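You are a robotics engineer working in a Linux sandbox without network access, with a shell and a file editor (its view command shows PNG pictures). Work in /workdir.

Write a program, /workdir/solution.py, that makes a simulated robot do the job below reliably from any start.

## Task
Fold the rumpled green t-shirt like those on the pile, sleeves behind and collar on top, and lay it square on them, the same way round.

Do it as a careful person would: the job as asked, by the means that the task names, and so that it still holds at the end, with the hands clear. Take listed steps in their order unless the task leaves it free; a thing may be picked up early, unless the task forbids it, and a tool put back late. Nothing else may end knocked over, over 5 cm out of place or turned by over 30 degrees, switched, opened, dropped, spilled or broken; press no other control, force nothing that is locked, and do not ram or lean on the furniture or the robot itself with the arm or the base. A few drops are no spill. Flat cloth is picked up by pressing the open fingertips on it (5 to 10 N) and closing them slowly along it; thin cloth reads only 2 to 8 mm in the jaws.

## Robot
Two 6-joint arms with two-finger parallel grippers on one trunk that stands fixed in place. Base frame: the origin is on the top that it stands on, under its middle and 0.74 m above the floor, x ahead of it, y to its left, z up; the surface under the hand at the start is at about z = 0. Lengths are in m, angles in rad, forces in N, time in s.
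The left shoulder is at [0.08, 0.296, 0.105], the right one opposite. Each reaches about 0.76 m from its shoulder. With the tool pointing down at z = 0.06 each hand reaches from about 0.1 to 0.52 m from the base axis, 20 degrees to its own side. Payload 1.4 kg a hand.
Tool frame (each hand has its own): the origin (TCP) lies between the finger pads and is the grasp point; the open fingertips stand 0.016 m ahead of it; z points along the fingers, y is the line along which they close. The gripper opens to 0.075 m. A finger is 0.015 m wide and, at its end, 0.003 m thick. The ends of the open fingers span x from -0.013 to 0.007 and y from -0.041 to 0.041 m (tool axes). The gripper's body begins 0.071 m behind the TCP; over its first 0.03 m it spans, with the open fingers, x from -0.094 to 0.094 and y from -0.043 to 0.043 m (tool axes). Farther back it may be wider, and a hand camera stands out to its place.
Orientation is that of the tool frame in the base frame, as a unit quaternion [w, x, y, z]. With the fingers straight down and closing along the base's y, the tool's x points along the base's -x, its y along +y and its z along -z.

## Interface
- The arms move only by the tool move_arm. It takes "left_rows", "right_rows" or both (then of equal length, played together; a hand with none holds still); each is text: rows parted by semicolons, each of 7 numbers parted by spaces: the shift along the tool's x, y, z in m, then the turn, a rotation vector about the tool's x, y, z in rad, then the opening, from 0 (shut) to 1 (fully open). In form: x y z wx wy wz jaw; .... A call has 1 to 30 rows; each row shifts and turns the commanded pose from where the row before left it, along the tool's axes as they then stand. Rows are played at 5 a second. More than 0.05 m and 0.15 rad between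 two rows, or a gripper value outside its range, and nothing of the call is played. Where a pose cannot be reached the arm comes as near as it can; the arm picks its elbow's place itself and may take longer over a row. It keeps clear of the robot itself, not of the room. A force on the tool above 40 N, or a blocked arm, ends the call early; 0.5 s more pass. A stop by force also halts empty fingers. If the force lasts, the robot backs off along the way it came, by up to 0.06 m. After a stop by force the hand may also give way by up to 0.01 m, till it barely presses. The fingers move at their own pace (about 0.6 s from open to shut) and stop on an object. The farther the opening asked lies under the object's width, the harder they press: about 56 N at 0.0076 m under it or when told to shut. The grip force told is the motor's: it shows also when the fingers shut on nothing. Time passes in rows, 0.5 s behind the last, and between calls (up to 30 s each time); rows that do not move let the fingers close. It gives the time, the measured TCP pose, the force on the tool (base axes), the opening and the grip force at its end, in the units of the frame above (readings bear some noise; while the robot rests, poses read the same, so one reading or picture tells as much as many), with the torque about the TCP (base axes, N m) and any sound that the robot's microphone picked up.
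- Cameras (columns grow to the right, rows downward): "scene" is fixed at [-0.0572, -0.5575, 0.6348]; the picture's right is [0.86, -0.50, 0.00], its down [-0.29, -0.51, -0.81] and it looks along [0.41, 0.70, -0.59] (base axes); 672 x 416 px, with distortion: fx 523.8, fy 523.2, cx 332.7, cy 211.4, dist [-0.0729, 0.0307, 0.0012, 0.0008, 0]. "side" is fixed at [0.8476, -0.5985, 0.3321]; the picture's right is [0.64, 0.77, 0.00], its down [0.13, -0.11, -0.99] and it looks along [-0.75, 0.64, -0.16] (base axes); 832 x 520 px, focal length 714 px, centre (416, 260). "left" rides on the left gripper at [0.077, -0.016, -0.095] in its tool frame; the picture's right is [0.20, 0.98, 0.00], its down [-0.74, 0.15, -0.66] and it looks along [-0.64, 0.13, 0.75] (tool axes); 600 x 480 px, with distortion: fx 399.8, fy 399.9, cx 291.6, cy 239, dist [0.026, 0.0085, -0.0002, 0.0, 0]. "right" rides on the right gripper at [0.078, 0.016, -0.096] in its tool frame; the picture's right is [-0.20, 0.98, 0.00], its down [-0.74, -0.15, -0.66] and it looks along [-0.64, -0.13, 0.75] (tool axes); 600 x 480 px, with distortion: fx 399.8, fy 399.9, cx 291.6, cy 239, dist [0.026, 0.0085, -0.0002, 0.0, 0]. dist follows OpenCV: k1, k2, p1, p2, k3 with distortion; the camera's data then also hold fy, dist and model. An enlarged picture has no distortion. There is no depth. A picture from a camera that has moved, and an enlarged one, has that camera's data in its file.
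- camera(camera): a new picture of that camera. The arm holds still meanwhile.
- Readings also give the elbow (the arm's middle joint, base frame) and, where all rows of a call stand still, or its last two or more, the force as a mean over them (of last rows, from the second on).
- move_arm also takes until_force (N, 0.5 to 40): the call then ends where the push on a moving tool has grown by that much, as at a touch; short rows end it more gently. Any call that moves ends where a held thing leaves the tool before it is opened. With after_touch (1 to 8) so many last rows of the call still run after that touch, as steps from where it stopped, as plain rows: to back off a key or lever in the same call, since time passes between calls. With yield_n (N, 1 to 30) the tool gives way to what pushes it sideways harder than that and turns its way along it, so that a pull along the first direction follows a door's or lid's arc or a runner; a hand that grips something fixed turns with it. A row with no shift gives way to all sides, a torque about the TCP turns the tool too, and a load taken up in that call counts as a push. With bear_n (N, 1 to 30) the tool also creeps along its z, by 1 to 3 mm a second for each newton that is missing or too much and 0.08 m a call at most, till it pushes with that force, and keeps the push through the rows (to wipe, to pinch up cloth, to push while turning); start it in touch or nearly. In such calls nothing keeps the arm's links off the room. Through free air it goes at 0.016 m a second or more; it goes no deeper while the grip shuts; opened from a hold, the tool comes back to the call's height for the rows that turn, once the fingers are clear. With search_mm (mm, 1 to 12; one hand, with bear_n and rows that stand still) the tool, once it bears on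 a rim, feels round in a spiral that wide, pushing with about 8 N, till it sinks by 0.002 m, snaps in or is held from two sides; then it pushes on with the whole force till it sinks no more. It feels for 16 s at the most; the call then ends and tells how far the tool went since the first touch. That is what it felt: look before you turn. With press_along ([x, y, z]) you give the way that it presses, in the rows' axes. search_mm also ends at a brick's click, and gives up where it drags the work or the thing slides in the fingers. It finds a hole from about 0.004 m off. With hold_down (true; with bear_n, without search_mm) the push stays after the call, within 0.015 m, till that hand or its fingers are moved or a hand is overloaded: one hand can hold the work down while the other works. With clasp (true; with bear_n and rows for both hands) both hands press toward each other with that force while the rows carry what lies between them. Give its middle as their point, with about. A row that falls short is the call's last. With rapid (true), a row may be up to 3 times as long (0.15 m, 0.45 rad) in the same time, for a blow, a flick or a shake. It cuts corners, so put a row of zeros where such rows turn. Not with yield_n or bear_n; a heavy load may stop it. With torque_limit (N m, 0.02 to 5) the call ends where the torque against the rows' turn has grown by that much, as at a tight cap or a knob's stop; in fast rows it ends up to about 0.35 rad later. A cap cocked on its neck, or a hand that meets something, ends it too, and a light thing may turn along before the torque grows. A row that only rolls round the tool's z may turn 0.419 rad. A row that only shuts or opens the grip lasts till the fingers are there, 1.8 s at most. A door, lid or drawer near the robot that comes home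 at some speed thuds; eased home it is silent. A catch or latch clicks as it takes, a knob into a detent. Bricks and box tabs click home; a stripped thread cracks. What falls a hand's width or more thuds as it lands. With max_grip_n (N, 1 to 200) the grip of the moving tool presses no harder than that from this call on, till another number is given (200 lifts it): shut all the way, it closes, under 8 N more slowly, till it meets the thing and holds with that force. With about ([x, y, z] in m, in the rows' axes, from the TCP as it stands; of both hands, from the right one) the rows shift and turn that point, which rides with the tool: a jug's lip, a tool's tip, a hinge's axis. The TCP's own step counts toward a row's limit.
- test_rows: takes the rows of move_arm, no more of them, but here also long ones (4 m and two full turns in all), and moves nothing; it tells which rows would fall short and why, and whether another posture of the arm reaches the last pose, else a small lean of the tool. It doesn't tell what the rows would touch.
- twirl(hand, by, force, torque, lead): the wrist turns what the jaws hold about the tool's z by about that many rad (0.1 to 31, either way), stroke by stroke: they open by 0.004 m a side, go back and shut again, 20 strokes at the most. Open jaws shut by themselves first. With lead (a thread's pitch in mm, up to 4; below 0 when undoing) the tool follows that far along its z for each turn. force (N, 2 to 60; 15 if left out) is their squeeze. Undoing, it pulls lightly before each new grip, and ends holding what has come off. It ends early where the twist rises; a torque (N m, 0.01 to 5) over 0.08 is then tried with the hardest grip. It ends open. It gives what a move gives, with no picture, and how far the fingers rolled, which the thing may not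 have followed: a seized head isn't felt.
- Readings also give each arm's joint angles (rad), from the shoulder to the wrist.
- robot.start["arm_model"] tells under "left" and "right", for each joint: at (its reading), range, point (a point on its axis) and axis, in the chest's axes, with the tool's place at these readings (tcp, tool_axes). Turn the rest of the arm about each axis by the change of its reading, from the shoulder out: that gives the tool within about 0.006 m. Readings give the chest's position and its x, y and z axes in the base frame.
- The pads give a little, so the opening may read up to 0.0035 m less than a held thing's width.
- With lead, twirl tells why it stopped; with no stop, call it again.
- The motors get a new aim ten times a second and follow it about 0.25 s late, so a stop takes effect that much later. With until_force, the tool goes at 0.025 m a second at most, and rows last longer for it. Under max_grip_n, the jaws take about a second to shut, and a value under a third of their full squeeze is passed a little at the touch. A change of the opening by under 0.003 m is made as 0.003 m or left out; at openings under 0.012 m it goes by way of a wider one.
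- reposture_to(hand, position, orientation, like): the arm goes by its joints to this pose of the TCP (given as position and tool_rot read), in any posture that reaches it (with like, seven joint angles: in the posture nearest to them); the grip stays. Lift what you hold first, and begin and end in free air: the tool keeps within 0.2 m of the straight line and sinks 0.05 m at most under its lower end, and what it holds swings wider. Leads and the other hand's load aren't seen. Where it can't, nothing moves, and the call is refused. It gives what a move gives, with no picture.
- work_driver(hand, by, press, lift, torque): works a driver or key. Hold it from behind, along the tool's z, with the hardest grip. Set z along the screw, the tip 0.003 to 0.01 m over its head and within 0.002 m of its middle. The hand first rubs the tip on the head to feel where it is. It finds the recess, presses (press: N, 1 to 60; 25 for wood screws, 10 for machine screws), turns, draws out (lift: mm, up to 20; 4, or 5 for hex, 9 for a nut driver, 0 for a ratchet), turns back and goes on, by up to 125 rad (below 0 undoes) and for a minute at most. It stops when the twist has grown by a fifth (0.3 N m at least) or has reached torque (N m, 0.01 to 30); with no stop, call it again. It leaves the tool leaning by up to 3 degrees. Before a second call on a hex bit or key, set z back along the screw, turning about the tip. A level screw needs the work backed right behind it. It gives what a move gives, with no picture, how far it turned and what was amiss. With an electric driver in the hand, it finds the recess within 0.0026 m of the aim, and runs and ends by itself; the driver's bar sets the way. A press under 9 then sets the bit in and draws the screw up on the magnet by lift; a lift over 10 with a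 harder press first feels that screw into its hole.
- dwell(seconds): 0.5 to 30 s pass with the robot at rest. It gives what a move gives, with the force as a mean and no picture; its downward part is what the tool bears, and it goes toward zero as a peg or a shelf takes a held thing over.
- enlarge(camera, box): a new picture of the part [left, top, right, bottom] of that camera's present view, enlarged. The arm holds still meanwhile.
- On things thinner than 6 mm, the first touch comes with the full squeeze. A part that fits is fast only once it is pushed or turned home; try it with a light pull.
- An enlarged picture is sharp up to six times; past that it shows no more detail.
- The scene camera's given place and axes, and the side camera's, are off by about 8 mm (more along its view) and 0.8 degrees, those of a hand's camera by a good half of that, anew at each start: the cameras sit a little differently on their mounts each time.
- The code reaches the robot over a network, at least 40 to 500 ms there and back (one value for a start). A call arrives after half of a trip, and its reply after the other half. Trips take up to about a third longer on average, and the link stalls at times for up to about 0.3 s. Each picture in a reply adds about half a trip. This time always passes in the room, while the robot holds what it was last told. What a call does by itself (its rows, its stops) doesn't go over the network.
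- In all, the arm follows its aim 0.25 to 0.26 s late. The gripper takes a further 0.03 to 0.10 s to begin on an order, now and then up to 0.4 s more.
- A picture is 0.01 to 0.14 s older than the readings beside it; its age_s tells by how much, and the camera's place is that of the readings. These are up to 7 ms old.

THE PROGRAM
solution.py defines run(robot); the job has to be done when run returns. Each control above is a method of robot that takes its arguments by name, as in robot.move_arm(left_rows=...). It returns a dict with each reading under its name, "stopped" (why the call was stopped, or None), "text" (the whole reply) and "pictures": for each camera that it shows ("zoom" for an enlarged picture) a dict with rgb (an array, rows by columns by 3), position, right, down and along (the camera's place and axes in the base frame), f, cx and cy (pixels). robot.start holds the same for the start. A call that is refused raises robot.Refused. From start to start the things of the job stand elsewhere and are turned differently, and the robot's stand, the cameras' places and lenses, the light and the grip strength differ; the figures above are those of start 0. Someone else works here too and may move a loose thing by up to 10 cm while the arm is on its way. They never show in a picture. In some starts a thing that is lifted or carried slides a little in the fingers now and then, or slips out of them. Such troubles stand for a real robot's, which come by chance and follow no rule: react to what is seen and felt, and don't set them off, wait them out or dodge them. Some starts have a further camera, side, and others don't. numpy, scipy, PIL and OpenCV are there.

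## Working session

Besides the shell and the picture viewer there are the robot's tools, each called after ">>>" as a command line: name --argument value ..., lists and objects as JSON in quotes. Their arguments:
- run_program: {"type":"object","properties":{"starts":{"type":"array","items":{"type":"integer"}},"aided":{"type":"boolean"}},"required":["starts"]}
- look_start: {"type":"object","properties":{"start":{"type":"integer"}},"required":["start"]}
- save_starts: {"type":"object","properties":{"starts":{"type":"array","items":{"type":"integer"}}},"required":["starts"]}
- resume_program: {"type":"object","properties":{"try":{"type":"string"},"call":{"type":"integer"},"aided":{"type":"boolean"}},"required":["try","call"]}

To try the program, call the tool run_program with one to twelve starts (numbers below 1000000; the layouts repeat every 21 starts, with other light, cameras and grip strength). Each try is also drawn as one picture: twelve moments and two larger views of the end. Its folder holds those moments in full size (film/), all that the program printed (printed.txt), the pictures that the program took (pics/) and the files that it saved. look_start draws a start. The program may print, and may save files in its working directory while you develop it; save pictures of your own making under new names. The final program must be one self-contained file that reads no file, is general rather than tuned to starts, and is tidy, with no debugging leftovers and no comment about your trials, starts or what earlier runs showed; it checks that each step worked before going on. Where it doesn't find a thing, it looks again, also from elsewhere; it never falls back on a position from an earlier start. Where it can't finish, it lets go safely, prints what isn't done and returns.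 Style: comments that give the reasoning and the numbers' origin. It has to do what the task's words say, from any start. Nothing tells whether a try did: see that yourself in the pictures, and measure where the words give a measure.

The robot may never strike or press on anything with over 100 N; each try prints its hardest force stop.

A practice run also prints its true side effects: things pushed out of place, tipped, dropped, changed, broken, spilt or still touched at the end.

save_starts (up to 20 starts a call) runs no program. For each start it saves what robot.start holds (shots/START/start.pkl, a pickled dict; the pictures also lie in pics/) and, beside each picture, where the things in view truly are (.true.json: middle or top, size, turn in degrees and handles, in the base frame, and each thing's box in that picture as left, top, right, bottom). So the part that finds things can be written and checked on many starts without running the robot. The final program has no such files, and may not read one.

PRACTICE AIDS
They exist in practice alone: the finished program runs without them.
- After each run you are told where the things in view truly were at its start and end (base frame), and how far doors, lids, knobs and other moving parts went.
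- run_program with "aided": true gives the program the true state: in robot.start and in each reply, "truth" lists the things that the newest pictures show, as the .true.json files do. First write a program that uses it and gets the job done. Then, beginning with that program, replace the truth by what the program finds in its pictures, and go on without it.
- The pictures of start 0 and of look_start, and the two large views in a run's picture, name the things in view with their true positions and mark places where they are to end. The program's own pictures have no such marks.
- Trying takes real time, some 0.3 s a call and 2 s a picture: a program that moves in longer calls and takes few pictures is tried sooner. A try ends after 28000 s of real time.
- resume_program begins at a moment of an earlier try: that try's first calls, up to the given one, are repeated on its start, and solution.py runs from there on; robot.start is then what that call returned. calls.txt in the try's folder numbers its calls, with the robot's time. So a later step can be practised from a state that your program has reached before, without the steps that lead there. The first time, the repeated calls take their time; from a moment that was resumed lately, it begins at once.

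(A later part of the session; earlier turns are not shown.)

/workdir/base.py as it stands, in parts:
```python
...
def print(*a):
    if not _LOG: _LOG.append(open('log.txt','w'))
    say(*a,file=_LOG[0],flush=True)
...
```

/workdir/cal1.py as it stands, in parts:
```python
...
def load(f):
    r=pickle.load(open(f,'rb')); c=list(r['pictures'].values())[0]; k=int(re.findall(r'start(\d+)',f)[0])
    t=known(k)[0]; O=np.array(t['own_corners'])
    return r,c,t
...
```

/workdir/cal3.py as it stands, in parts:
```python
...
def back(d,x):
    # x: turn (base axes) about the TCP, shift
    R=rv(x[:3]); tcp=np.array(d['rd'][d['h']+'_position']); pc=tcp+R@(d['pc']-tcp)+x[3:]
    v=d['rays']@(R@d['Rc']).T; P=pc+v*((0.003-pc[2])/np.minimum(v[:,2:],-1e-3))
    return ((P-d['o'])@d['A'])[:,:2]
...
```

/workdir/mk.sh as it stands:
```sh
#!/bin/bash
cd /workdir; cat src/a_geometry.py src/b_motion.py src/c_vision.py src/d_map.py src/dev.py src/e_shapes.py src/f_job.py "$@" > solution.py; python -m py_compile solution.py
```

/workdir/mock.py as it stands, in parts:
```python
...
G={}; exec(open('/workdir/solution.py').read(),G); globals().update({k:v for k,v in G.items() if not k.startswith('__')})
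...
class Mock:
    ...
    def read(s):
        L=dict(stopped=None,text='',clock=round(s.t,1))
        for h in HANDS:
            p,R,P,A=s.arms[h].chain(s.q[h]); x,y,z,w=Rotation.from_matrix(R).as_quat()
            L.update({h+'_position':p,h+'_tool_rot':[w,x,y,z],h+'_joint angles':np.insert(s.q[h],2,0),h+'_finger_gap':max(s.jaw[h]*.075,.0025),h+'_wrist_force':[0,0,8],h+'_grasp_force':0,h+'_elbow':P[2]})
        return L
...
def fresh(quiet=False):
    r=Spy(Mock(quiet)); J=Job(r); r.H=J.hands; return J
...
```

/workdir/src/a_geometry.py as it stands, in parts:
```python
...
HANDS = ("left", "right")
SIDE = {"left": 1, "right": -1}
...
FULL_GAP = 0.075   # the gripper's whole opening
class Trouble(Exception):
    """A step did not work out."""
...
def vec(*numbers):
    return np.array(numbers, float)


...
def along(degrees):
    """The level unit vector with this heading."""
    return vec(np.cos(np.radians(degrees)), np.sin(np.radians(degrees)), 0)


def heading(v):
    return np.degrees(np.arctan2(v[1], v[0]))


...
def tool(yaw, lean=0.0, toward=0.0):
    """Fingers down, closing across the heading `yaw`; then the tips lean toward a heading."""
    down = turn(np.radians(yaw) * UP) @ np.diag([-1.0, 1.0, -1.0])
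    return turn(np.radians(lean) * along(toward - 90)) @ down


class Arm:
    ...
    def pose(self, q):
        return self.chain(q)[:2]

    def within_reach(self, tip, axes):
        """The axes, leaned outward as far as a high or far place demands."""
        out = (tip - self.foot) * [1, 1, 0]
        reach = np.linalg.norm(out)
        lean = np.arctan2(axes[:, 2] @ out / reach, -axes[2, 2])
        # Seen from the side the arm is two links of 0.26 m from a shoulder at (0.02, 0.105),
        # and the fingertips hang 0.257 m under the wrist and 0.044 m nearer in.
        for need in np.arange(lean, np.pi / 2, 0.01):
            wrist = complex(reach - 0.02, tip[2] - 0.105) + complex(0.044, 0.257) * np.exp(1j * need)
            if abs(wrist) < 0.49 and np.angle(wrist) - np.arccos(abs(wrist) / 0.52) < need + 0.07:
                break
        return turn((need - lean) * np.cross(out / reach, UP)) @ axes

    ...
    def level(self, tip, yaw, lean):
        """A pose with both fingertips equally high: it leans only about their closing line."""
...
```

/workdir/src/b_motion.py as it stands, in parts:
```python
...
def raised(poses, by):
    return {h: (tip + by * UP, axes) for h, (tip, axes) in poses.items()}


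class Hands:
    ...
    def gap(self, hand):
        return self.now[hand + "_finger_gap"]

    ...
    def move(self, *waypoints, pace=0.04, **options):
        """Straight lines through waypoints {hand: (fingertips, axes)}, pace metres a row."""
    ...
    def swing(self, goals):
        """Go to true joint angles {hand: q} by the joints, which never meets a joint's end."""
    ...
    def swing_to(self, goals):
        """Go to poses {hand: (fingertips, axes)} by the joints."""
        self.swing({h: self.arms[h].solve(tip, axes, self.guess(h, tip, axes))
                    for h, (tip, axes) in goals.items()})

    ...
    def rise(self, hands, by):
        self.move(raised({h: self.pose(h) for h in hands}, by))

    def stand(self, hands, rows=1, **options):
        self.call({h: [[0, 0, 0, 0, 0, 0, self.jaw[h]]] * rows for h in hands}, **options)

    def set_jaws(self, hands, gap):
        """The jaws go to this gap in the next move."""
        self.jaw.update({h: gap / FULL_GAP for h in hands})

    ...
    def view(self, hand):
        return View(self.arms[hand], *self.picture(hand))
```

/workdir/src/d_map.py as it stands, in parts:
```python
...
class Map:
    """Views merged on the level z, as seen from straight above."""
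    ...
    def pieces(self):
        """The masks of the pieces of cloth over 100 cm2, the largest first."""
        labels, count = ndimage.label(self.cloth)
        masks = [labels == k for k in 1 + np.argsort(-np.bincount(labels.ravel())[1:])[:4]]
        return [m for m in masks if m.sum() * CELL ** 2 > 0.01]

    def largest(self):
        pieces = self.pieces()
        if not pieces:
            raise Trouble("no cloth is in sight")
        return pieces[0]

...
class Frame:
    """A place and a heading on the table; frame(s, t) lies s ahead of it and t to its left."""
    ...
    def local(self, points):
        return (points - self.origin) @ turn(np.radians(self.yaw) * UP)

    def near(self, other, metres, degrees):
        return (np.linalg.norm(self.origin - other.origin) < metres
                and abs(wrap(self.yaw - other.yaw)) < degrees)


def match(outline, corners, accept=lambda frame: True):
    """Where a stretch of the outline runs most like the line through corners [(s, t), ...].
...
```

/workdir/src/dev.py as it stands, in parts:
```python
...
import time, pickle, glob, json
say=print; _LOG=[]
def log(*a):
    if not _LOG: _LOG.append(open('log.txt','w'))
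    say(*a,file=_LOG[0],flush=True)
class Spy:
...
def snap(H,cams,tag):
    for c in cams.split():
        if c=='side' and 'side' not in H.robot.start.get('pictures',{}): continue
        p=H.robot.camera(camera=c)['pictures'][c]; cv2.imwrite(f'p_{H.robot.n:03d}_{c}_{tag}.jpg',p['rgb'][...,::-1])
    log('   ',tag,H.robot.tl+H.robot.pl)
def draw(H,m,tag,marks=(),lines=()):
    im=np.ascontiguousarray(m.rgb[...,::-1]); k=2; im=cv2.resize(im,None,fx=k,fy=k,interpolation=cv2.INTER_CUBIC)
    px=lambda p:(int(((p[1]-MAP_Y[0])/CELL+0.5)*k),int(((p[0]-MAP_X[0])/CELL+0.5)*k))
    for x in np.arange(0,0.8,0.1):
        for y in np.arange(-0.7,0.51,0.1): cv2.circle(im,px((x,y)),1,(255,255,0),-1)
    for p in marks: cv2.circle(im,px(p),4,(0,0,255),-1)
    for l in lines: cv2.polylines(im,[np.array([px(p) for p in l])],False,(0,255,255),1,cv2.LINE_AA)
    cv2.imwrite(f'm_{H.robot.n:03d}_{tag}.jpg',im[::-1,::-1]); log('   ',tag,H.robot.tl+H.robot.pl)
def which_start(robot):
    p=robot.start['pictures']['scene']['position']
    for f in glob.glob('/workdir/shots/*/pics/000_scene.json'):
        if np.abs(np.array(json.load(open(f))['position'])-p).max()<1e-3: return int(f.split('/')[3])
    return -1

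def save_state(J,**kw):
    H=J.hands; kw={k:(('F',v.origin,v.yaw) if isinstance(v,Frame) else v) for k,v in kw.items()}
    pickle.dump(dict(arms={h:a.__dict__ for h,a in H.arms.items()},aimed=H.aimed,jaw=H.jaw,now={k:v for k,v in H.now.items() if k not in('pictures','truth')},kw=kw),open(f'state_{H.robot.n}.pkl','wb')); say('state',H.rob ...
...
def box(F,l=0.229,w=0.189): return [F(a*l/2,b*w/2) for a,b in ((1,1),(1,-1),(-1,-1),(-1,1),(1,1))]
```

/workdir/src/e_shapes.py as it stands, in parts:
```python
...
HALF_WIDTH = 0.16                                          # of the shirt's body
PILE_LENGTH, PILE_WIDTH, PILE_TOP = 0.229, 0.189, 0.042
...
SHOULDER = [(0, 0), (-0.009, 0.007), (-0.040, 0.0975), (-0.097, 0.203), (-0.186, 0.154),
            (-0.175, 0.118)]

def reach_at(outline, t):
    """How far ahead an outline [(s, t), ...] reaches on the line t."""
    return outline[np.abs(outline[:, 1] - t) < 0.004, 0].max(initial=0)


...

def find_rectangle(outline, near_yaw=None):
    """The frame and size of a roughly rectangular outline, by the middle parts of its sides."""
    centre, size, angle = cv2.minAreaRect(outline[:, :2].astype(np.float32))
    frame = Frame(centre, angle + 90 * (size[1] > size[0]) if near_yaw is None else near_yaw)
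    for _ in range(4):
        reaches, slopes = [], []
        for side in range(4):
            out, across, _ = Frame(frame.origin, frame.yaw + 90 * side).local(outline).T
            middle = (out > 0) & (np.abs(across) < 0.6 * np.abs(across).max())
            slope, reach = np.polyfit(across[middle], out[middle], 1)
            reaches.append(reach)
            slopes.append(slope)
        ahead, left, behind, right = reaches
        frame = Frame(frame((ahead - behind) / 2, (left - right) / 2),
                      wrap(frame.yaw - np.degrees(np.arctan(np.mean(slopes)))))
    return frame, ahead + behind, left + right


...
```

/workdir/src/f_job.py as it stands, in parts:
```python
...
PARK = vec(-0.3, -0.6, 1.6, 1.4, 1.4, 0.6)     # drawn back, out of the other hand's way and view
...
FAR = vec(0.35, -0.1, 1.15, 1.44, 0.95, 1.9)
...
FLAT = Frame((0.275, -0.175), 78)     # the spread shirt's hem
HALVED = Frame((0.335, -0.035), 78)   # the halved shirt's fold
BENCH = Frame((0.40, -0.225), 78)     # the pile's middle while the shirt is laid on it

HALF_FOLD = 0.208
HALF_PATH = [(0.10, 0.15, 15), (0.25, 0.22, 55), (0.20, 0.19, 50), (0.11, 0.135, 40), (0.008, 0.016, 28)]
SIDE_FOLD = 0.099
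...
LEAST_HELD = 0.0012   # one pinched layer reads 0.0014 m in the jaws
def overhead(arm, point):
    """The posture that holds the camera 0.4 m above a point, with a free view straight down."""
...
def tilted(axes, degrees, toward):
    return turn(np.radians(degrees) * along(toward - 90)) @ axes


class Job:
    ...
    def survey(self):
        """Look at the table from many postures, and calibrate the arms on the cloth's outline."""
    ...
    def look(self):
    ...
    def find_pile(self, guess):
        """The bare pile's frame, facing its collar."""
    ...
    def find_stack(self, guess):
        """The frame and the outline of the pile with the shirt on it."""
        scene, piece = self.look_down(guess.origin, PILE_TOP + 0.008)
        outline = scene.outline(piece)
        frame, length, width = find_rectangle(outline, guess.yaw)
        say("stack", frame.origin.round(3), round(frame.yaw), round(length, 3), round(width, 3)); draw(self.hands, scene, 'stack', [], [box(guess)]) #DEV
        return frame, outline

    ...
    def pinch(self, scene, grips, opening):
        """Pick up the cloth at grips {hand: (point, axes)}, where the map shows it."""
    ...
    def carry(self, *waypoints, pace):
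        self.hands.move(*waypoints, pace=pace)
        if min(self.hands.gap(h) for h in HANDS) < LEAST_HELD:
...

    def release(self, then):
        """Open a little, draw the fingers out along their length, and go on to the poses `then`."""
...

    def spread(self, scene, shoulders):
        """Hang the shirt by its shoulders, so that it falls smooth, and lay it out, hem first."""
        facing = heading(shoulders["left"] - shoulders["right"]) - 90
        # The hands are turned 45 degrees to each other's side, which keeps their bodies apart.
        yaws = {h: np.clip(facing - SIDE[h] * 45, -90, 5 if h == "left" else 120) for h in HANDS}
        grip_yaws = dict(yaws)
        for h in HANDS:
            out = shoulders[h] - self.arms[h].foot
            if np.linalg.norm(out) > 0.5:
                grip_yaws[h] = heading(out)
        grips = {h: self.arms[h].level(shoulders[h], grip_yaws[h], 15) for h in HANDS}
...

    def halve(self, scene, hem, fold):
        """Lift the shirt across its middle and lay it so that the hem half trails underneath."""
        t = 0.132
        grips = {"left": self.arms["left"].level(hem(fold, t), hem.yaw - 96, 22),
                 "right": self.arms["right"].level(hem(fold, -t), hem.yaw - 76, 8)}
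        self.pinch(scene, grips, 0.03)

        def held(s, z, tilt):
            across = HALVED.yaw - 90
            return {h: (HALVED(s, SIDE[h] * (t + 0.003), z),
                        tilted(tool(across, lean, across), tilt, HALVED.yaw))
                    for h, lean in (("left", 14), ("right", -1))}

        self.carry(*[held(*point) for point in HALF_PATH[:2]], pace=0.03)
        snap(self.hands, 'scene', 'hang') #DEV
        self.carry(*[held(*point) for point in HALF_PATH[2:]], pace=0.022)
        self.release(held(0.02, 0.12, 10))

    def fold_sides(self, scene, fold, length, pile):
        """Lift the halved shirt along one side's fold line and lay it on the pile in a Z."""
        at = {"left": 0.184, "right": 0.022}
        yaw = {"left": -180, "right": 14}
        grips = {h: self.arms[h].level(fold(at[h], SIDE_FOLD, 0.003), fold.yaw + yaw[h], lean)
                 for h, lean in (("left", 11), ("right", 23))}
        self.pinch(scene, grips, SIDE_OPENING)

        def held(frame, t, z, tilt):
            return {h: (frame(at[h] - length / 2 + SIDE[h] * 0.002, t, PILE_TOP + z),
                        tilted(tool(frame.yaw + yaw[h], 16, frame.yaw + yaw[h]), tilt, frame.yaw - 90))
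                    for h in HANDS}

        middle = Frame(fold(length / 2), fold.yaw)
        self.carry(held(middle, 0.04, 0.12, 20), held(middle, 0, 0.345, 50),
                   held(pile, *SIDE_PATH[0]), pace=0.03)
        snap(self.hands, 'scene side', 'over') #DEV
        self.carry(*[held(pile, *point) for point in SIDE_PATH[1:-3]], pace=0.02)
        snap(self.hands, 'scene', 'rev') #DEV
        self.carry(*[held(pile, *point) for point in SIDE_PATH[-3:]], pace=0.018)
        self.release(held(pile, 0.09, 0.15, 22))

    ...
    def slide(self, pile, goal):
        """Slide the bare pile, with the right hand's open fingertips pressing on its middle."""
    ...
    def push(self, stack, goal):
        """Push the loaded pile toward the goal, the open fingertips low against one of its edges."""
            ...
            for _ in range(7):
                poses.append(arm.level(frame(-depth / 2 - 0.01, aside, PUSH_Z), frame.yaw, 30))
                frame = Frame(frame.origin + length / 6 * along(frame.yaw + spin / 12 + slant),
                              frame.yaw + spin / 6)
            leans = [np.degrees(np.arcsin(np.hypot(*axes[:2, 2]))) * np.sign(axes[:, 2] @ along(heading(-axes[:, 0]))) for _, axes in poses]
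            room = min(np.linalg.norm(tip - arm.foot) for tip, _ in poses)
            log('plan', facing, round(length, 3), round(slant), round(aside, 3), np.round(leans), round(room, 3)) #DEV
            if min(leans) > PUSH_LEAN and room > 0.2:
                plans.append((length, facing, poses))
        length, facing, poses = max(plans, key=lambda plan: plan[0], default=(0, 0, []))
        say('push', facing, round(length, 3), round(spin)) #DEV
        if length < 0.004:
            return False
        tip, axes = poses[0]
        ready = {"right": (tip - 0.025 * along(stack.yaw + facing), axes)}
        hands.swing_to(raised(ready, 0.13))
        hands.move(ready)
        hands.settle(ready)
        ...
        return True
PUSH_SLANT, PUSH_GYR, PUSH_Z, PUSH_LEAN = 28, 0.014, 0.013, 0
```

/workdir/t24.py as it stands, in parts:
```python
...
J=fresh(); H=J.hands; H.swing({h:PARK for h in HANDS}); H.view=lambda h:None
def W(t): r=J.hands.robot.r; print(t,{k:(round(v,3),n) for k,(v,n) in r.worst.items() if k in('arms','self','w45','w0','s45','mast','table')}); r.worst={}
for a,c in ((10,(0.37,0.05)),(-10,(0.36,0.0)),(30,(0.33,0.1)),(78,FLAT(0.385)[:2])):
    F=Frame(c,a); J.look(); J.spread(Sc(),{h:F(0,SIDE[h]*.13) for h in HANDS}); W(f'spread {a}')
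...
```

```bash
cd /workdir && python - <<'E'
p='src/f_job.py'; s=open(p).read()
a=s.index("        grips = {\"left\": self.arms[\"left\"].level(hem(fold"); b=s.index("        self.carry(*[held(*point) for point in HALF_PATH[:2]]")
s=s[:a]+'''        yaw, lean = {"left": -104, "right": -74}, {"left": 18, "right": 4}
        self.pinch(scene, {h: self.arms[h].level(hem(fold, SIDE[h] * t), hem.yaw + yaw[h], lean[h] + 4)
                           for h in HANDS}, 0.03)

        def held(s, z, tilt):
            return {h: (HALVED(s, SIDE[h] * (t + 0.003), z),
                        tilted(tool(HALVED.yaw + yaw[h], lean[h] - 6, HALVED.yaw + yaw[h]), tilt, HALVED.yaw))
                    for h in HANDS}

'''+s[b:]
s=s.replace("BENCH = Frame((0.40, -0.225), 78)","BENCH = Frame((0.385, -0.225), 78)").replace("HALVED = Frame((0.335, -0.035), 78)","HALVED = Frame((0.34, -0.035), 79)")
s=s.replace("self.release(held(0.02, 0.12, 10))","self.release(held(0.04, 0.12, 15))")
open(p,'w').write(s)
s=open('t24.py').read().replace("(round(v,3),n)","f'{v:.3f} {n}'").replace("'table')","'table','jump')").replace("for a,c in ((10,(0.37,0.05)),(-10,(0.36,0.0)),(30,(0.33,0.1)),(78,FLAT(0.385)[:2])):","for a,c in ((10,(0.37,0.05)),):")
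open('t24.py','w').write(s)
E
./mk.sh; python t24.py | grep -v gaps; grep plan /tmp/mock/log.txt | grep "plan 180"; grep -h "^shoulders" runs/029*/log.txt runs/030*/log.txt | cut -c1-150 | awk '{print}' | head -20
```

```text
1 {'l': [243, 302, 309], 'r': [243, -301, 309]} ['w45 -0.045 lw2']
15 {'l': [144, -133, 406], 'r': [390, -206, 408]} ['mast -0.006 lcam']
16 {'l': [222, 226, 30], 'r': [475, 162, 27]} ['mast -0.009 lcam', 'self -0.005 l']
17 {'l': [222, 226, 30], 'r': [475, 162, 27]} ['self -0.005 l']
18 {'l': [218, 206, 135], 'r': [470, 141, 131]} ['self -0.011 l']
spread 10 {'jump': '-0.175 r', 'arms': '0.055 w2/w2', 'w45': '-0.045 lw2', 's45': '0.045 lelbow', 'w0': '0.079 rbody', 'table': '0.033 rfinger', 'mast': '-0.009 lcam', 'self': '-0.011 l'}
31 {'l': [248, 226, 228], 'r': [516, 170, 225]} ['w0 0.004 rbody']
32 {'l': [205, -7, 30], 'r': [473, -60, 30]} ['w0 0.004 rw2']
33 {'l': [205, -7, 30], 'r': [473, -60, 30]} ['w0 0.009 rw2']
34 {'l': [211, 28, 135], 'r': [476, -28, 134]} ['w0 0.007 rw2', 'mast 0.017 lcam']
halve {'jump': '-0.212 r', 'arms': '0.037 w2/elbow', 'w45': '0.064 rfinger', 's45': '0.045 lelbow', 'w0': '0.004 rw2', 'table': '0.031 lfinger', 'mast': '0.017 lcam', 'self': '0.029 l'}
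sides {'jump': '-0.231 r', 'arms': '0.033 body/body', 'w45': '0.072 lcam', 's45': '0.111 lelbow', 'w0': '0.044 rw2', 'table': '0.031 rfinger', 'mast': '0.079 lcam', 'self': '0.034 r'}
sides {'jump': '-0.218 l', 'arms': '0.033 body/body', 'w45': '0.072 lcam', 's45': '0.111 lelbow', 'w0': '0.070 lbody', 'table': '0.031 rfinger', 'mast': '0.119 rw1', 'self': '0.048 r'}
sides {'jump': '-0.300 r', 'arms': '0.033 body/body', 'w45': '0.072 lcam', 's45': '0.111 lelbow', 'w0': '0.129 lbody', 'table': '0.031 rfinger', 'mast': '0.071 lfore', 'self': '0.028 r'}
79 {'r': [503, -295, 78]} ['w0 0.006 rw2']
80 {'r': [503, -295, 20]} ['w0 0.006 rw2']
81 {'r': [503, -295, 20]} ['w0 0.006 rw2']
slide (0.506, -0.296) {'jump': '-0.218 r', 'arms': '0.073 body/body', 'w45': '0.083 lbody', 's45': '0.113 lelbow', 'w0': '0.006 rw2', 'table': '0.034 rfinger', 'mast': '0.125 lfore', 'self': '0.061 r'}
push -90 0.142 -32
push {'jump': '-0.189 r', 'arms': '0.268 cam/cam', 'w45': '0.111 lbody', 's45': '0.115 lelbow', 'w0': '0.076 rw2', 'table': '0.037 rfinger', 'mast': '0.086 rcam', 'self': '0.091 r'}
90 {'r': [535, -330, 147]} ['w0 0.001 rbody']
91 {'r': [537, -330, 77]} ['w0 -0.021 rw2']
92 {'r': [537, -330, 19]} ['w0 -0.021 rw2']
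93 {'r': [537, -330, 19]} ['w0 -0.021 rw2']
94 {'r': [369, -218, 20]} ['w0 -0.012 rw2']
slide (0.541, -0.331) {'jump': '-0.233 r', 'arms': '0.319 body/cam', 'w45': '0.111 lbody', 's45': '0.115 lelbow', 'w0': '-0.021 rw2', 'table': '0.033 rfinger', 'mast': '0.189 lelbow', 'self': '0.096 r'}
push -90 0.191 -32
push {'jump': '-0.154 r', 'arms': '0.269 cam/cam', 'w45': '0.111 lbody', 's45': '0.115 lelbow', 'w0': '0.045 rw2', 'table': '0.037 rfinger', 'mast': '0.088 rcam', 'self': '0.088 r'}
slide (0.298, -0.417) {'jump': '-0.229 r', 'arms': '0.370 body/cam', 'w45': '0.111 lbody', 's45': '0.115 lelbow', 'w0': '0.065 rw2', 'table': '0.035 rfinger', 'mast': '0.149 relbow', 'self': '0.077 r'}
push 180 0.228 -77
push {'jump': '-0.110 r', 'arms': '0.293 body/cam', 'w45': '0.111 lbody', 's45': '0.115 lelbow', 'w0': '0.020 rcam', 'table': '0.043 rfinger', 'mast': '0.189 lelbow', 'self': '0.077 r'}
slide (0.198, -0.517) {'jump': '-0.230 r', 'arms': '0.347 cam/elbow', 'w45': '0.111 lbody', 's45': '0.115 lelbow', 'w0': '0.082 rw2', 'table': '0.035 rfinger', 'mast': '0.133 relbow', 'self': '0.042 r'}
push 180 0.374 -77
push {'jump': '-0.127 r', 'arms': '0.279 body/cam', 'w45': '0.111 lbody', 's45': '0.115 lelbow', 'w0': '0.039 rw2', 'table': '0.043 rfinger', 'mast': '0.189 lelbow', 'self': '0.079 r'}
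plan 180 0.072 28 0.034 [ 3.  1.  0. -1. -2. -2. -2.] 0.429
plan 180 0.107 28 0.012 [8. 7. 6. 5. 4. 4. 4.] 0.412
plan 180 0.228 26 0.027 [5. 2. 1. 2. 4. 6. 9.] 0.39
plan 180 0.374 18 0.013 [ 8.  9. 10. 11. 13. 16. 18.] 0.349
shoulders [0.38631354 0.14591501 0.        ] 37.652450977900685 0.0014335139001084537 [0.43542782 0.07588353 0.        ] 14.95427554834307 0.001645293
shoulders [0.3447102  0.20966332 0.        ] 46.52011303729469 0.001300934339337812 [0.40260408 0.1506367  0.        ] 24.00233926498284 0.00137594510
shoulders [0.48431428 0.04478777 0.        ] -1.8929286639952354 0.001285772541720202 [ 0.47869346 -0.03584291  0.        ] -24.358367225882628 0.0015
shoulders [0.31391388 0.10487187 0.        ] 56.35592360625262 0.0014213786787881225 [0.37941074 0.05623651 0.        ] 33.679572265422394 0.001378163
shoulders [ 0.47572569 -0.03937185  0.        ] -20.466943137913688 0.0013268621201065454 [ 0.44350133 -0.11593873  0.        ] -43.052571150456274 0.
shoulders [0.42105276 0.12615614 0.        ] 24.97941212593876 0.0014553242813936842 [0.45371969 0.04717591 0.        ] 2.300064656507825 0.0015454007
shoulders [0.34421208 0.14111286 0.        ] 49.89982217945852 0.0012376910124242291 [0.40427301 0.08468074 0.        ] 27.173353754135608 0.001506155
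shoulders [0.40338672 0.12480839 0.        ] 25.546167202249553 0.0014195971905787096 [0.43606576 0.04464191 0.        ] 2.043743137927847 0.001496217
shoulders [0.33189022 0.12371242 0.        ] 54.300226630726016 0.0015501209750152544 [0.39662097 0.07080219 0.        ] 31.33435496735201 0.001492489
shoulders [ 0.41250735 -0.10714061  0.        ] -10.983807762442494 0.0012543414087742317 [ 0.39634802 -0.18214657  0.        ] -33.04518900638973 0.0
shoulders [0.38645499 0.14657526 0.        ] 37.827600501248824 0.001593995002479909 [0.43645629 0.07628708 0.        ] 15.056549297651136 0.001468981
shoulders [0.34365439 0.20997519 0.        ] 46.627585520143555 0.0013906193775013278 [0.40041569 0.15205682 0.        ] 24.52226992559041 0.001508874
shoulders [0.48692312 0.04703039 0.        ] -1.7134940803194665 0.0013031585092603414 [ 0.48077012 -0.03587979  0.        ] -24.61360942866018 0.0015
shoulders [0.31488849 0.10457828 0.        ] 56.16616114679713 0.001452015565449402 [0.37944568 0.056644   0.        ] 34.04278829652198 0.00158026554
shoulders [0.34507266 0.09224654 0.        ] 47.699794060886276 0.001527669053594711 [0.4036486  0.03272544 0.        ] 24.60174965605548 0.0012753022
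shoulders [ 0.44507314 -0.05947396  0.        ] -18.075428432160788 0.0012738172837001756 [ 0.41497148 -0.1374112   0.        ] -40.706465124988874 0.
shoulders [0.42099415 0.12634333 0.        ] 24.916877134194092 0.001403643785162372 [0.45418737 0.04571277 0.        ] 1.7901527416041718 0.001390189
shoulders [0.34509635 0.14101248 0.        ] 49.9325558840748 0.001338038862835976 [0.40581347 0.08337521 0.        ] 26.83313378304225 0.001485546342
shoulders [0.40247744 0.12578286 0.        ] 25.546432397696993 0.0013340892148688852 [0.43589567 0.0445091  0.        ] 1.9586285532252783 0.00140351
shoulders [0.33108335 0.12437899 0.        ] 54.460439136000815 0.0015170233290875935 [0.3975035  0.07022251 0.        ] 30.858456486269233 0.00146544
```

```bash
cd /workdir && python - <<'E'
p='src/f_job.py'; s=open(p).read()
s=s.replace('''yaw, lean = {"left": -104, "right": -74}, {"left": 18, "right": 4}''','''yaw, lean = HYAW, HLEAN''')
s+='''HYAW, HLEAN = {"left": -104, "right": -74}, {"left": 18, "right": 4}\n'''
open(p,'w').write(s)
E
./mk.sh; cat > t25.py <<'E'
exec(open('/workdir/mock.py').read())
G['draw']=lambda *a:None; G['say']=G['log']=lambda *a:None
class Sc:
    def differs(s,*a): return False
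G['Map']=lambda *a:None
import time
def ev(x):
    G['HALVED']=Frame((x[0],-0.035),x[1]); G['HYAW']={'left':x[2],'right':x[3]}; G['HLEAN']={'left':x[4],'right':x[5]}
    G['HALF_PATH']=[(0.10,0.15,15),(0.25,0.22,x[6]),(0.2,0.19,x[6]-4),(0.11,0.135,x[7]),(0.008,0.016,28)]
    J=fresh(True); H=J.hands; H.view=lambda h:None; H.swing({'left':FAR,'right':PARK}); r=H.robot.r; r.worst={}
    J.halve(Sc(),Frame((0.277,-0.167),78),.208); w=r.worst
    return min(w['arms'][0]-.008,w['w0'][0],w['w45'][0],w['mast'][0]+.012,w['self'][0]+.008,w['table'][0]+.02,w['ik'][0]+.04),{k:f'{v:.3f} {n}' for k,(v,n) in w.items() if k in('arms','self','w45','w0','mast','table')}
x=np.array([.33,80,-104,-84,18,4,55,40]); sd=np.array([.006,2,6,6,4,4,4,4]); best,w=ev(x); print(best,w); t=time.time(); rng=np.random.default_rng(0)
while time.time()-t<200:
    y=x+sd*rng.normal(size=8)*(rng.random(8)<.5); y[6]=max(y[6],50); y[7]=max(y[7],32); y[1]=min(y[1],84); y[2]=np.clip(y[2],-115,-80); y[3]=np.clip(y[3],-100,-65); e,v=ev(y)
    if e>best: x,best,w=y,e,v
print(x.round(3).tolist(),best,w)
E
python t25.py
```

```text
0.009401367341529333 {'arms': '0.042 w1/elbow', 'w45': '0.064 rbody', 'w0': '0.009 rw2', 'table': '0.031 lfinger', 'mast': '0.007 lcam', 'self': '0.028 l'}Traceback (most recent call last):
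  File "/workdir/t25.py", line 15, in <module>
    y=x+sd*rng.normal(size=8)*(rng.random(8)<.5); y[6]=max(y[6],50); y[7]=max(y[7],32); y[1]=min(y[1],84); y[2]=np.clip(y[2],-115,-80); y[3]=np.clip(y[3],-100,-65); e,v=ev(y)
                                                                                                                                                                         ~~^^^
  File "/workdir/t25.py", line 11, in ev
    J.halve(Sc(),Frame((0.277,-0.167),78),.208); w=r.worst
    ~~~~~~~^^^^^^^^^^^^^^^^^^^^^^^^^^^^^^^^^^^^
  File "<string>", line 906, in halve
  File "<string>", line 848, in carry
  File "<string>", line 214, in move
  File "<string>", line 114, in solve
  File "<string>", line 98, in within_reach
UnboundLocalError: cannot access local variable 'need' where it is not associated with a value
```

```bash
cd /workdir && sed -i 's/for need in np.arange(lean, np.pi \/ 2, 0.01):/for need in np.arange(lean, max(lean, np.pi \/ 2) + 0.005, 0.01):/' src/a_geometry.py && ./mk.sh && python t25.py
```

```text
0.009401367341529333 {'arms': '0.042 w1/elbow', 'w45': '0.064 rbody', 'w0': '0.009 rw2', 'table': '0.031 lfinger', 'mast': '0.007 lcam', 'self': '0.028 l'}
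[0.341, 74.734, -115.0, -76.449, 30.196, 31.884, 50.0, 75.892] 0.03998242345134356 {'arms': '0.060 body/cam', 'w45': '0.067 rfinger', 'w0': '0.046 rbody', 'table': '0.022 rbody', 'mast': '0.032 lmotor', 'self': '0.034 l'}
```

```bash
cd /workdir && sed -i 's/x=np.array(\[.33,80,-104,-84,18,4,55,40\])/x=np.array([.338,76,-110,-78,24,22,52,45])/; s/y\[7\]=max(y\[7\],32)/y[7]=np.clip(y[7],32,48); y[4:6]=np.minimum(y[4:6],24); y[2]=max(y[2],-110)/; s/<200/<100/' t25.py && python t25.py
```

```text
0.03170602624822229 {'arms': '0.051 body/cam', 'w45': '0.069 rfinger', 'w0': '0.032 rbody', 'table': '0.029 lfinger', 'mast': '0.021 lcam', 'self': '0.032 l'}
[0.335, 73.633, -110.0, -80.736, 24.0, 24.0, 50.0, 32.0] 0.0367937119253208 {'arms': '0.045 body/cam', 'w45': '0.071 rfinger', 'w0': '0.037 rbody', 'table': '0.029 rfinger', 'mast': '0.025 lcam', 'self': '0.034 l'}
```

```bash
cd /workdir && python - <<'E'
p='src/f_job.py'; s=open(p).read()
s=s.replace('''HYAW, HLEAN = {"left": -104, "right": -74}, {"left": 18, "right": 4}\n''','')
s=s.replace('''yaw, lean = HYAW, HLEAN''','''yaw = {"left": -108, "right": -78}''')
s=s.replace("hem.yaw + yaw[h], lean[h] + 4)","hem.yaw + yaw[h], 24)").replace("lean[h] - 6, HALVED.yaw","16, HALVED.yaw")
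s=s.replace("BENCH = Frame((0.385, -0.225), 78)","BENCH = Frame((0.385, -0.225), 76)").replace("HALVED = Frame((0.34, -0.035), 79)","HALVED = Frame((0.337, -0.035), 75)")
s=s.replace("(0.25, 0.22, 55), (0.20, 0.19, 50), (0.11, 0.135, 40)","(0.25, 0.22, 52), (0.20, 0.19, 48), (0.11, 0.135, 40)")
s=s.replace('''    def spread(self, scene, shoulders):
        """Hang the shirt by its shoulders, so that it falls smooth, and lay it out, hem first."""
''','''    def spread(self, scene):
        """Hang the shirt by its shoulders, so that it falls smooth, and lay it out, hem first."""
        shoulders = find_shoulders(scene)
''')
s=s.replace('''    def halve(self, scene, hem, fold):
        """Lift the shirt across its middle and lay it so that the hem half trails underneath."""
''','''    def halve(self, scene):
        """Lift the shirt across its middle and lay it so that the hem half trails underneath."""
        lay = Lay(scene)
        hem, fold = lay.frame, 0.018 if lay.halved else HALF_FOLD
''')
s=s.replace('''    def fold_sides(self, scene, fold, length, pile):
        """Lift the halved shirt along one side's fold line and lay it on the pile in a Z."""
''','''    def fold_sides(self, scene, pile):
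        """Lift the halved shirt along one side's fold line and lay it on the pile in a Z."""
        lay = Lay(scene)
        fold, length = lay.frame, lay.length
''')
s=s.replace('''PUSH_SLANT, PUSH_GYR''','''
    # ------------------------------------------------------------ the whole job

    def let_go(self):
        """Lower what the hands may hold, open them and draw them back."""
        hands = self.hands
        holding = [h for h in HANDS if hands.jaw[h] == 0 and hands.gap(h) > LEAST_HELD]
        if holding:
            hands.move({h: (np.minimum(hands.pose(h)[0], vec(1, 1, 0.1)), hands.pose(h)[1]) for h in holding})
        hands.set_jaws(HANDS, 0.03)
        hands.stand(HANDS)
        low = [h for h in HANDS if hands.pose(h)[0][2] < 0.15]
        if low:
            hands.rise(low, 0.1)
        hands.set_jaws(HANDS, FULL_GAP)
        hands.swing({h: PARK for h in HANDS})

    def repeat(self, step, scene, fault):
        """Do a step until a fresh look finds little fault with it; later tries may be less perfect."""
        for allowed in (1, 1.3, 2, 3):
            try:
                step(scene)
            except Trouble as trouble:
                print("Once more:", trouble)
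                self.let_go()
            scene = self.look()
            draw(self.hands, scene, step.__name__) #DEV
            if fault(scene) < allowed:
                return scene
        raise Trouble("the shirt will not lie smooth")

    def fetch_pile(self, pile):
        for _ in range(4):
            self.slide(pile, BENCH)
            pile = self.find_pile(BENCH.origin)
            say('fetched', pile.origin.round(3), round(pile.yaw), self.hands.robot.pl) #DEV
            if pile.near(BENCH, 0.016, 6):
                return pile
        if pile.near(BENCH, 0.03, 12):
            return pile
        raise Trouble("the pile did not slide to where both hands reach it")

    def return_pile(self, stack, home):
        for _ in range(5):
            if stack.near(home, 0.008, 4) or not self.push(stack, home):
                break
            stack = self.find_stack(self.expected)[0]
            say(self.hands.robot.pl) #DEV
        return stack.near(home, 0.035, 20)

    def work(self):
        scene = self.survey()
        guess = scene.points[scene.pieces()[1]].mean(0)
        say(self.hands.robot.pl) #DEV
        scene = self.repeat(self.spread, scene, flat_fault)
        save_state(self, guess=guess) #DEV
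        scene = self.repeat(self.halve, scene, half_fault)
        home = self.find_pile(guess)
        pile = self.fetch_pile(home)
        save_state(self, pile=pile, home=home) #DEV
        self.fold_sides(scene, pile)
        stack, outline = self.find_stack(pile)
        inspect(self, pile, 'end') #DEV
        if PAT: pat(self, pile); inspect(self, pile, 'pat') #DEV
        save_state(self, pile=pile, home=home) #DEV
        say('home', home.origin.round(3), round(home.yaw), self.return_pile(stack, home))
        inspect(self, home, 'home') #DEV
        self.hands.swing({h: PARK for h in HANDS})

PUSH_SLANT, PUSH_GYR''')
s=s.replace('''                plans.append((length, facing, poses))
        length, facing, poses = max(plans, key=lambda plan: plan[0], default=(0, 0, []))''','''                plans.append((length, facing, poses, Frame(stack.origin + length * np.sinc(spin / 360) * along(stack.yaw + facing + spin / 2 + slant), goal.yaw)))
        length, facing, poses, self.expected = max(plans, key=lambda plan: plan[0], default=(0, 0, [], 0))''')
open(p,'w').write(s)
p='src/e_shapes.py'; s=open(p).read()
a=s.index("def reach_at"); b=s.index("def find_rectangle")
s=s[:a]+'''class Lay:
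    """How the shirt lies once it has been laid lengthwise, flat or halved.

    Its frame is at the middle of the straight end, the hem or the fold, and faces the collar.
    """

    def __init__(self, scene):
        outline = scene.outline(scene.largest())
        self.halved = np.ptp(FLAT.local(outline)[:, 0]) < 0.33
        sides = 0.03 if self.halved else 0.16   # how far the sides run before a sleeve hides them
        corners = [(sides, HALF_WIDTH), (0, HALF_WIDTH), (0, -HALF_WIDTH), (sides, -HALF_WIDTH)]
        frame, self.miss = match(outline, corners, lambda found: found.near(FLAT, 0.3, 25))
        if self.miss > 0.014:
            raise Trouble("the shirt does not lie as it was laid")
        if self.halved:   # the fold's corners are rounded: its middle part tells the direction
            s, t, _ = frame.local(outline).T
            end = (s < 0.03) & (np.abs(t) < HALF_WIDTH - 0.03)
            slope, ahead = np.polyfit(t[end], s[end], 1)
            frame = Frame(frame(ahead), frame.yaw - np.degrees(slope))
        self.frame, self.outline = frame, frame.local(outline)
        self.length = np.mean([self.reach(side * 0.052, 0.025) for side in (1, -1)])   # the collar's peaks
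        log('lay', frame.origin.round(3), round(frame.yaw, 1), round(self.miss, 4), round(self.length, 3), [self.reach(t).round(3) for t in (.099, .052, 0, -.052, -.099)]) #DEV

    def reach(self, t, spread=0.004):
        """How far ahead the cloth reaches on the line t."""
        return self.outline[np.abs(self.outline[:, 1] - t) < spread, 0].max(initial=0)


def flat_fault(scene):
    """Under 1 if the shirt lies flat; a pleat shows as a narrow or crooked body."""
    try:
        lay = Lay(scene)
    except Trouble:
        return np.inf
    say('flat', round(lay.miss, 4), round(lay.length, 3)) #DEV
    return np.inf if lay.halved else lay.miss / FLAT_MISS
FLAT_MISS = 0.004


def half_fault(scene):
    """Under 1 if the shirt lies halved, with a straight fold and about the pile's length."""
    try:
        lay = Lay(scene)
    except Trouble:
        return np.inf
    say('half', round(lay.miss, 4), round(lay.length, 3)) #DEV
    return max(lay.miss / 0.008, abs(lay.length - 0.222) / 0.02)


def find_shoulders(scene):
    """Where to take the shirt: 0.02 m inside each shoulder line, 0.13 m from the middle."""
    outline = scene.outline(scene.largest())
    left, left_miss = match(outline, SHOULDER)
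    right, right_miss = match(outline, [(s, -t) for s, t in SHOULDER[::-1]])
    points = {"left": left(-0.059, 0.08), "right": right(-0.059, -0.08)}
    span = np.linalg.norm(points["left"] - points["right"])
    log("shoulders", left_miss, right_miss, span, heading(points["left"] - points["right"]) - 90) #DEV
    if max(left_miss, right_miss) < 0.004 and 0.22 < span < 0.28:
        return points
    lay = Lay(scene)   # once laid, the sleeves are drawn in, but the hem tells where the shoulders are
    return {h: lay.frame(lay.reach(SIDE[h] * 0.125) - 0.024, SIDE[h] * 0.125) for h in HANDS}


'''+s[b:]
open(p,'w').write(s)
E
cat > src/z_dev.py <<'E'
PAT = 0
def inspect(J, P, tag='end', z=0.052):
    H = J.hands; H.jaw['right'] = 1.0
    H.swing({'right': overhead(H.arms['right'], P.origin + 0.03 * along(heading(P.origin - H.arms['right'].foot))), 'left': PARK}); v = H.view('right')
    draw(H, Map([v], z), tag, [], [box(P)])
    if tag == 'home': return
    H.swing({'right': vec(-0.9, -0.3, 1.6, 1.4, 1.4, 0.6)}); snap(H, 'scene', tag)
    H.swing_to({'right': (P(-0.19, 0, 0.12), tool(P.yaw - 30, 45, P.yaw))}); snap(H, 'right', tag)
    H.rise(['right'], 0.08)
def pat(J, P):
    H = J.hands; H.jaw['right'] = 1.0; way = []
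    for t in (-0.07, 0.07, 0):
        for s in (-0.055, -0.02, 0.04):
            T = lambda z: {'right': H.arms['right'].level(P(s, t, PILE_TOP + z), P.yaw - 90, 10)}
            way += [T(0.07), T(0.012), T(0.012), T(0.07)]
    H.swing_to(raised(way[0], 0.05)); H.move(*way, pace=0.03); H.rise(['right'], 0.06)
def run(robot):
    robot = Spy(robot); J = Job(robot); H = robot.H = J.hands; k = which_start(robot)
    V = json.load(open('/workdir/variants.json')); v = {**V.get('all', {}), **V.get(str(k), {})}; say(v); globals().update(v)
    try: J.work()
    except Exception as e:
        import traceback; say('TROUBLE', traceback.format_exc()[-600:]); snap(H, 'scene', 'trouble')
E
./mk.sh src/z_dev.py; cat > t24.py <<'E'
exec(open('/workdir/mock.py').read())
import glob,re,json
G['draw']=lambda *a:None; G['say']=lambda *a:None
class Sc:
    def differs(s,*a): return False
G['Map']=lambda *a:None
class L: halved=False; length=.22
G['Lay']=lambda s:L
J=fresh(); H=J.hands; H.swing({h:PARK for h in HANDS}); H.view=lambda h:None
def W(t): r=J.hands.robot.r; print(t,{k:f'{v:.3f} {n}' for k,(v,n) in r.worst.items() if k in('arms','self','w45','w0','s45','mast','table','jump')}); r.worst={}
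if __name__=='__main__':
  J.hands.robot.r.quiet=True; W('')
  for a,c in ((10,(0.37,0.05)),(-32,(0.41,-0.05)),(-22,(.35,-.125)),(35,(.325,.145)),(45,(.305,.04)),(-13,(.425,.02)),(78,FLAT(0.375)[:2])):
    F=Frame(c,a); G['find_shoulders']=lambda s:{h:F(0,SIDE[h]*.13) for h in HANDS}; H.swing({h:PARK for h in HANDS}); J.spread(Sc()); J.look(); W(f'spread {a}')
  J.hands.robot.r.quiet=False
  L.frame=Frame((0.277,-0.167),78); J.halve(Sc()); J.look(); W('halve')
  L.frame=HALVED; L.halved=True; J.halve(Sc()); J.look(); W('rehalve')
  for P in (BENCH,Frame(BENCH.origin+[.015,0,0],70),Frame(BENCH.origin-[.012,0,0],82)):
    H.swing({"right": overhead(H.arms["right"], P.origin), "left": PARK}); J.fold_sides(Sc(),P); H.swing({"right": overhead(H.arms["right"], P.origin), "left": PARK}); W('sides')
  inspect(J,BENCH); pat(J,BENCH); inspect(J,BENCH); W('insp')
  for c,a in (((.506,-.296),46),((.198,-.517),1)):
    H.swing({"right": overhead(H.arms["right"], BENCH.origin)}); J.push(BENCH,Frame(c,a)); W('push'); print(J.expected.origin)
E
python t24.py
```

```text
1 {'l': [243, 302, 309], 'r': [243, -301, 309]} ['w45 -0.045 lw2']Traceback (most recent call last):
  File "/workdir/t24.py", line 9, in <module>
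    J=fresh(); H=J.hands; H.swing({h:PARK for h in HANDS}); H.view=lambda h:None
                          ~~~~~~~^^^^^^^^^^^^^^^^^^^^^^^^^
  File "<string>", line 226, in swing
  File "<string>", line 200, in play
  File "<string>", line 176, in call
  File "<string>", line 570, in f
  File "<string>", line 560, in log
TypeError: <lambda>() got an unexpected keyword argument 'file'
```

```bash
cd /workdir && sed -i "s/^say=print; _LOG=\[\]/say=_print=print; _LOG=[]/; s/    say(\*a,file=_LOG\[0\],flush=True)/    _print(*a,file=_LOG[0],flush=True)/" src/dev.py && ./mk.sh src/z_dev.py && python t24.py
```

```text
1 {'l': [243, 302, 309], 'r': [243, -301, 309]} ['w45 -0.045 lw2']
 {'jump': '-0.118 r', 'arms': '0.391 cam/cam', 'w45': '-0.045 lw2', 's45': '0.115 lelbow', 'w0': '0.093 rw2', 'table': '0.103 rupper', 'mast': '0.189 lelbow', 'self': '0.070 r'}
spread 10 {'jump': '-0.175 r', 'arms': '0.055 w2/w2', 'w45': '0.060 lbody', 's45': '0.045 lelbow', 'w0': '0.079 rbody', 'table': '0.033 rfinger', 'mast': '-0.009 lcam', 'self': '-0.011 l'}
spread -32 {'jump': '-0.175 r', 'arms': '0.055 w2/w2', 'w45': '0.035 lbody', 's45': '0.045 lelbow', 'w0': '0.040 lw2', 'table': '0.033 rfinger', 'mast': '-0.009 lcam', 'self': '-0.011 l'}
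spread -22 {'jump': '-0.182 r', 'arms': '0.055 w2/w2', 'w45': '0.055 lbody', 's45': '0.045 lelbow', 'w0': '0.079 rbody', 'table': '0.033 rfinger', 'mast': '-0.009 lcam', 'self': '-0.011 l'}
spread 35 {'jump': '-0.192 l', 'arms': '0.055 w2/w2', 'w45': '0.087 lbody', 's45': '0.045 lelbow', 'w0': '0.079 rbody', 'table': '0.033 rfinger', 'mast': '-0.009 lcam', 'self': '-0.034 l'}
spread 45 {'jump': '-0.175 r', 'arms': '0.055 w2/w2', 'w45': '0.093 rfinger', 's45': '0.045 lelbow', 'w0': '0.079 rbody', 'table': '0.033 rfinger', 'mast': '-0.009 lcam', 'self': '-0.011 l'}
spread -13 {'jump': '-0.175 r', 'arms': '0.055 w2/w2', 'w45': '0.025 lbody', 's45': '0.045 lelbow', 'w0': '0.063 lw2', 'table': '0.033 rfinger', 'mast': '-0.009 lcam', 'self': '-0.011 l'}
spread 78 {'jump': '-0.192 l', 'arms': '0.096 w2/w1', 'w45': '0.070 rbody', 's45': '0.045 lelbow', 'w0': '0.062 rbody', 'table': '0.011 rbody', 'mast': '-0.009 lcam', 'self': '-0.011 l'}
139 {'l': [212, 37, 135], 'r': [472, -35, 135]} ['mast 0.021 lcam']
140 {'l': [243, 302, 309], 'r': [162, -143, 370]} ['arms 0.028 body/cam']
halve {'jump': '-0.245 r', 'arms': '0.028 body/cam', 'w45': '0.070 rfinger', 's45': '0.045 lelbow', 'w0': '0.031 rbody', 'table': '0.031 rfinger', 'mast': '0.021 lcam', 'self': '0.032 l'}
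155 {'l': [212, 37, 135], 'r': [472, -35, 135]} ['mast 0.021 lcam']
156 {'l': [243, 302, 309], 'r': [162, -143, 370]} ['arms 0.028 body/cam']
rehalve {'jump': '-0.245 r', 'arms': '0.028 body/cam', 'w45': '0.070 rfinger', 's45': '0.045 lelbow', 'w0': '0.031 rbody', 'table': '0.031 lfinger', 'mast': '0.021 lcam', 'self': '0.032 l'}
sides {'jump': '-0.219 r', 'arms': '0.033 body/body', 'w45': '0.058 lcam', 's45': '0.112 lelbow', 'w0': '0.097 lbody', 'table': '0.031 rfinger', 'mast': '0.096 lfore', 'self': '0.035 r'}
sides {'jump': '-0.218 l', 'arms': '0.033 body/body', 'w45': '0.058 lcam', 's45': '0.112 lelbow', 'w0': '0.070 lbody', 'table': '0.031 rfinger', 'mast': '0.116 rw1', 'self': '0.048 r'}
sides {'jump': '-0.296 r', 'arms': '0.033 body/body', 'w45': '0.058 lcam', 's45': '0.112 lelbow', 'w0': '0.124 lbody', 'table': '0.031 rfinger', 'mast': '0.076 lfore', 'self': '0.026 r'}
insp {'jump': '-0.202 r', 'arms': '0.336 body/cam', 'w45': '0.111 lbody', 's45': '0.115 lelbow', 'w0': '0.039 rw2', 'table': '0.084 rfinger', 'mast': '0.176 relbow', 'self': '0.052 r'}
push {'jump': '-0.166 r', 'arms': '0.265 cam/cam', 'w45': '0.111 lbody', 's45': '0.115 lelbow', 'w0': '0.077 rw2', 'table': '0.037 rfinger', 'mast': '0.083 rcam', 'self': '0.056 r'}
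[ 0.506 -0.296  0.   ]
push {'jump': '-0.128 r', 'arms': '0.284 body/cam', 'w45': '0.111 lbody', 's45': '0.115 lelbow', 'w0': '0.041 rw2', 'table': '0.043 rfinger', 'mast': '0.189 lelbow', 'self': '0.106 l'}
[ 0.198 -0.517  0.   ]
```

```bash
cd /workdir && cat > variants.json <<'E'
{"all":{},
"0":{"PAT":1},"1":{"PAT":1},"3":{"PAT":1},"4":{"PAT":1},
"5":{"SIDE_OPENING":0.045},"7":{"SIDE_OPENING":0.045,"PAT":1},"9":{"SIDE_OPENING":0.045},
"8":{"HALF_PATH":[[0.1,0.15,15],[0.25,0.225,52],[0.22,0.19,48],[0.12,0.11,40],[0.008,0.016,28]]},
"12":{"HALF_PATH":[[0.1,0.15,15],[0.25,0.225,52],[0.22,0.19,48],[0.12,0.11,40],[0.008,0.016,28]]},
"13":{"HALF_PATH":[[0.1,0.15,15],[0.25,0.225,52],[0.18,0.2,48],[0.09,0.15,40],[0.008,0.016,28]]},
"10":{"HALF_PATH":[[0.1,0.15,15],[0.25,0.225,52],[0.18,0.2,48],[0.09,0.15,40],[0.008,0.016,28]]},
"2":{"FLAT_MISS":0.001}}
E
sed -i 's/"FLAT_MISS":0.001/"FLAT_MISS":0.0013/' variants.json
```

```text
(no output)
```

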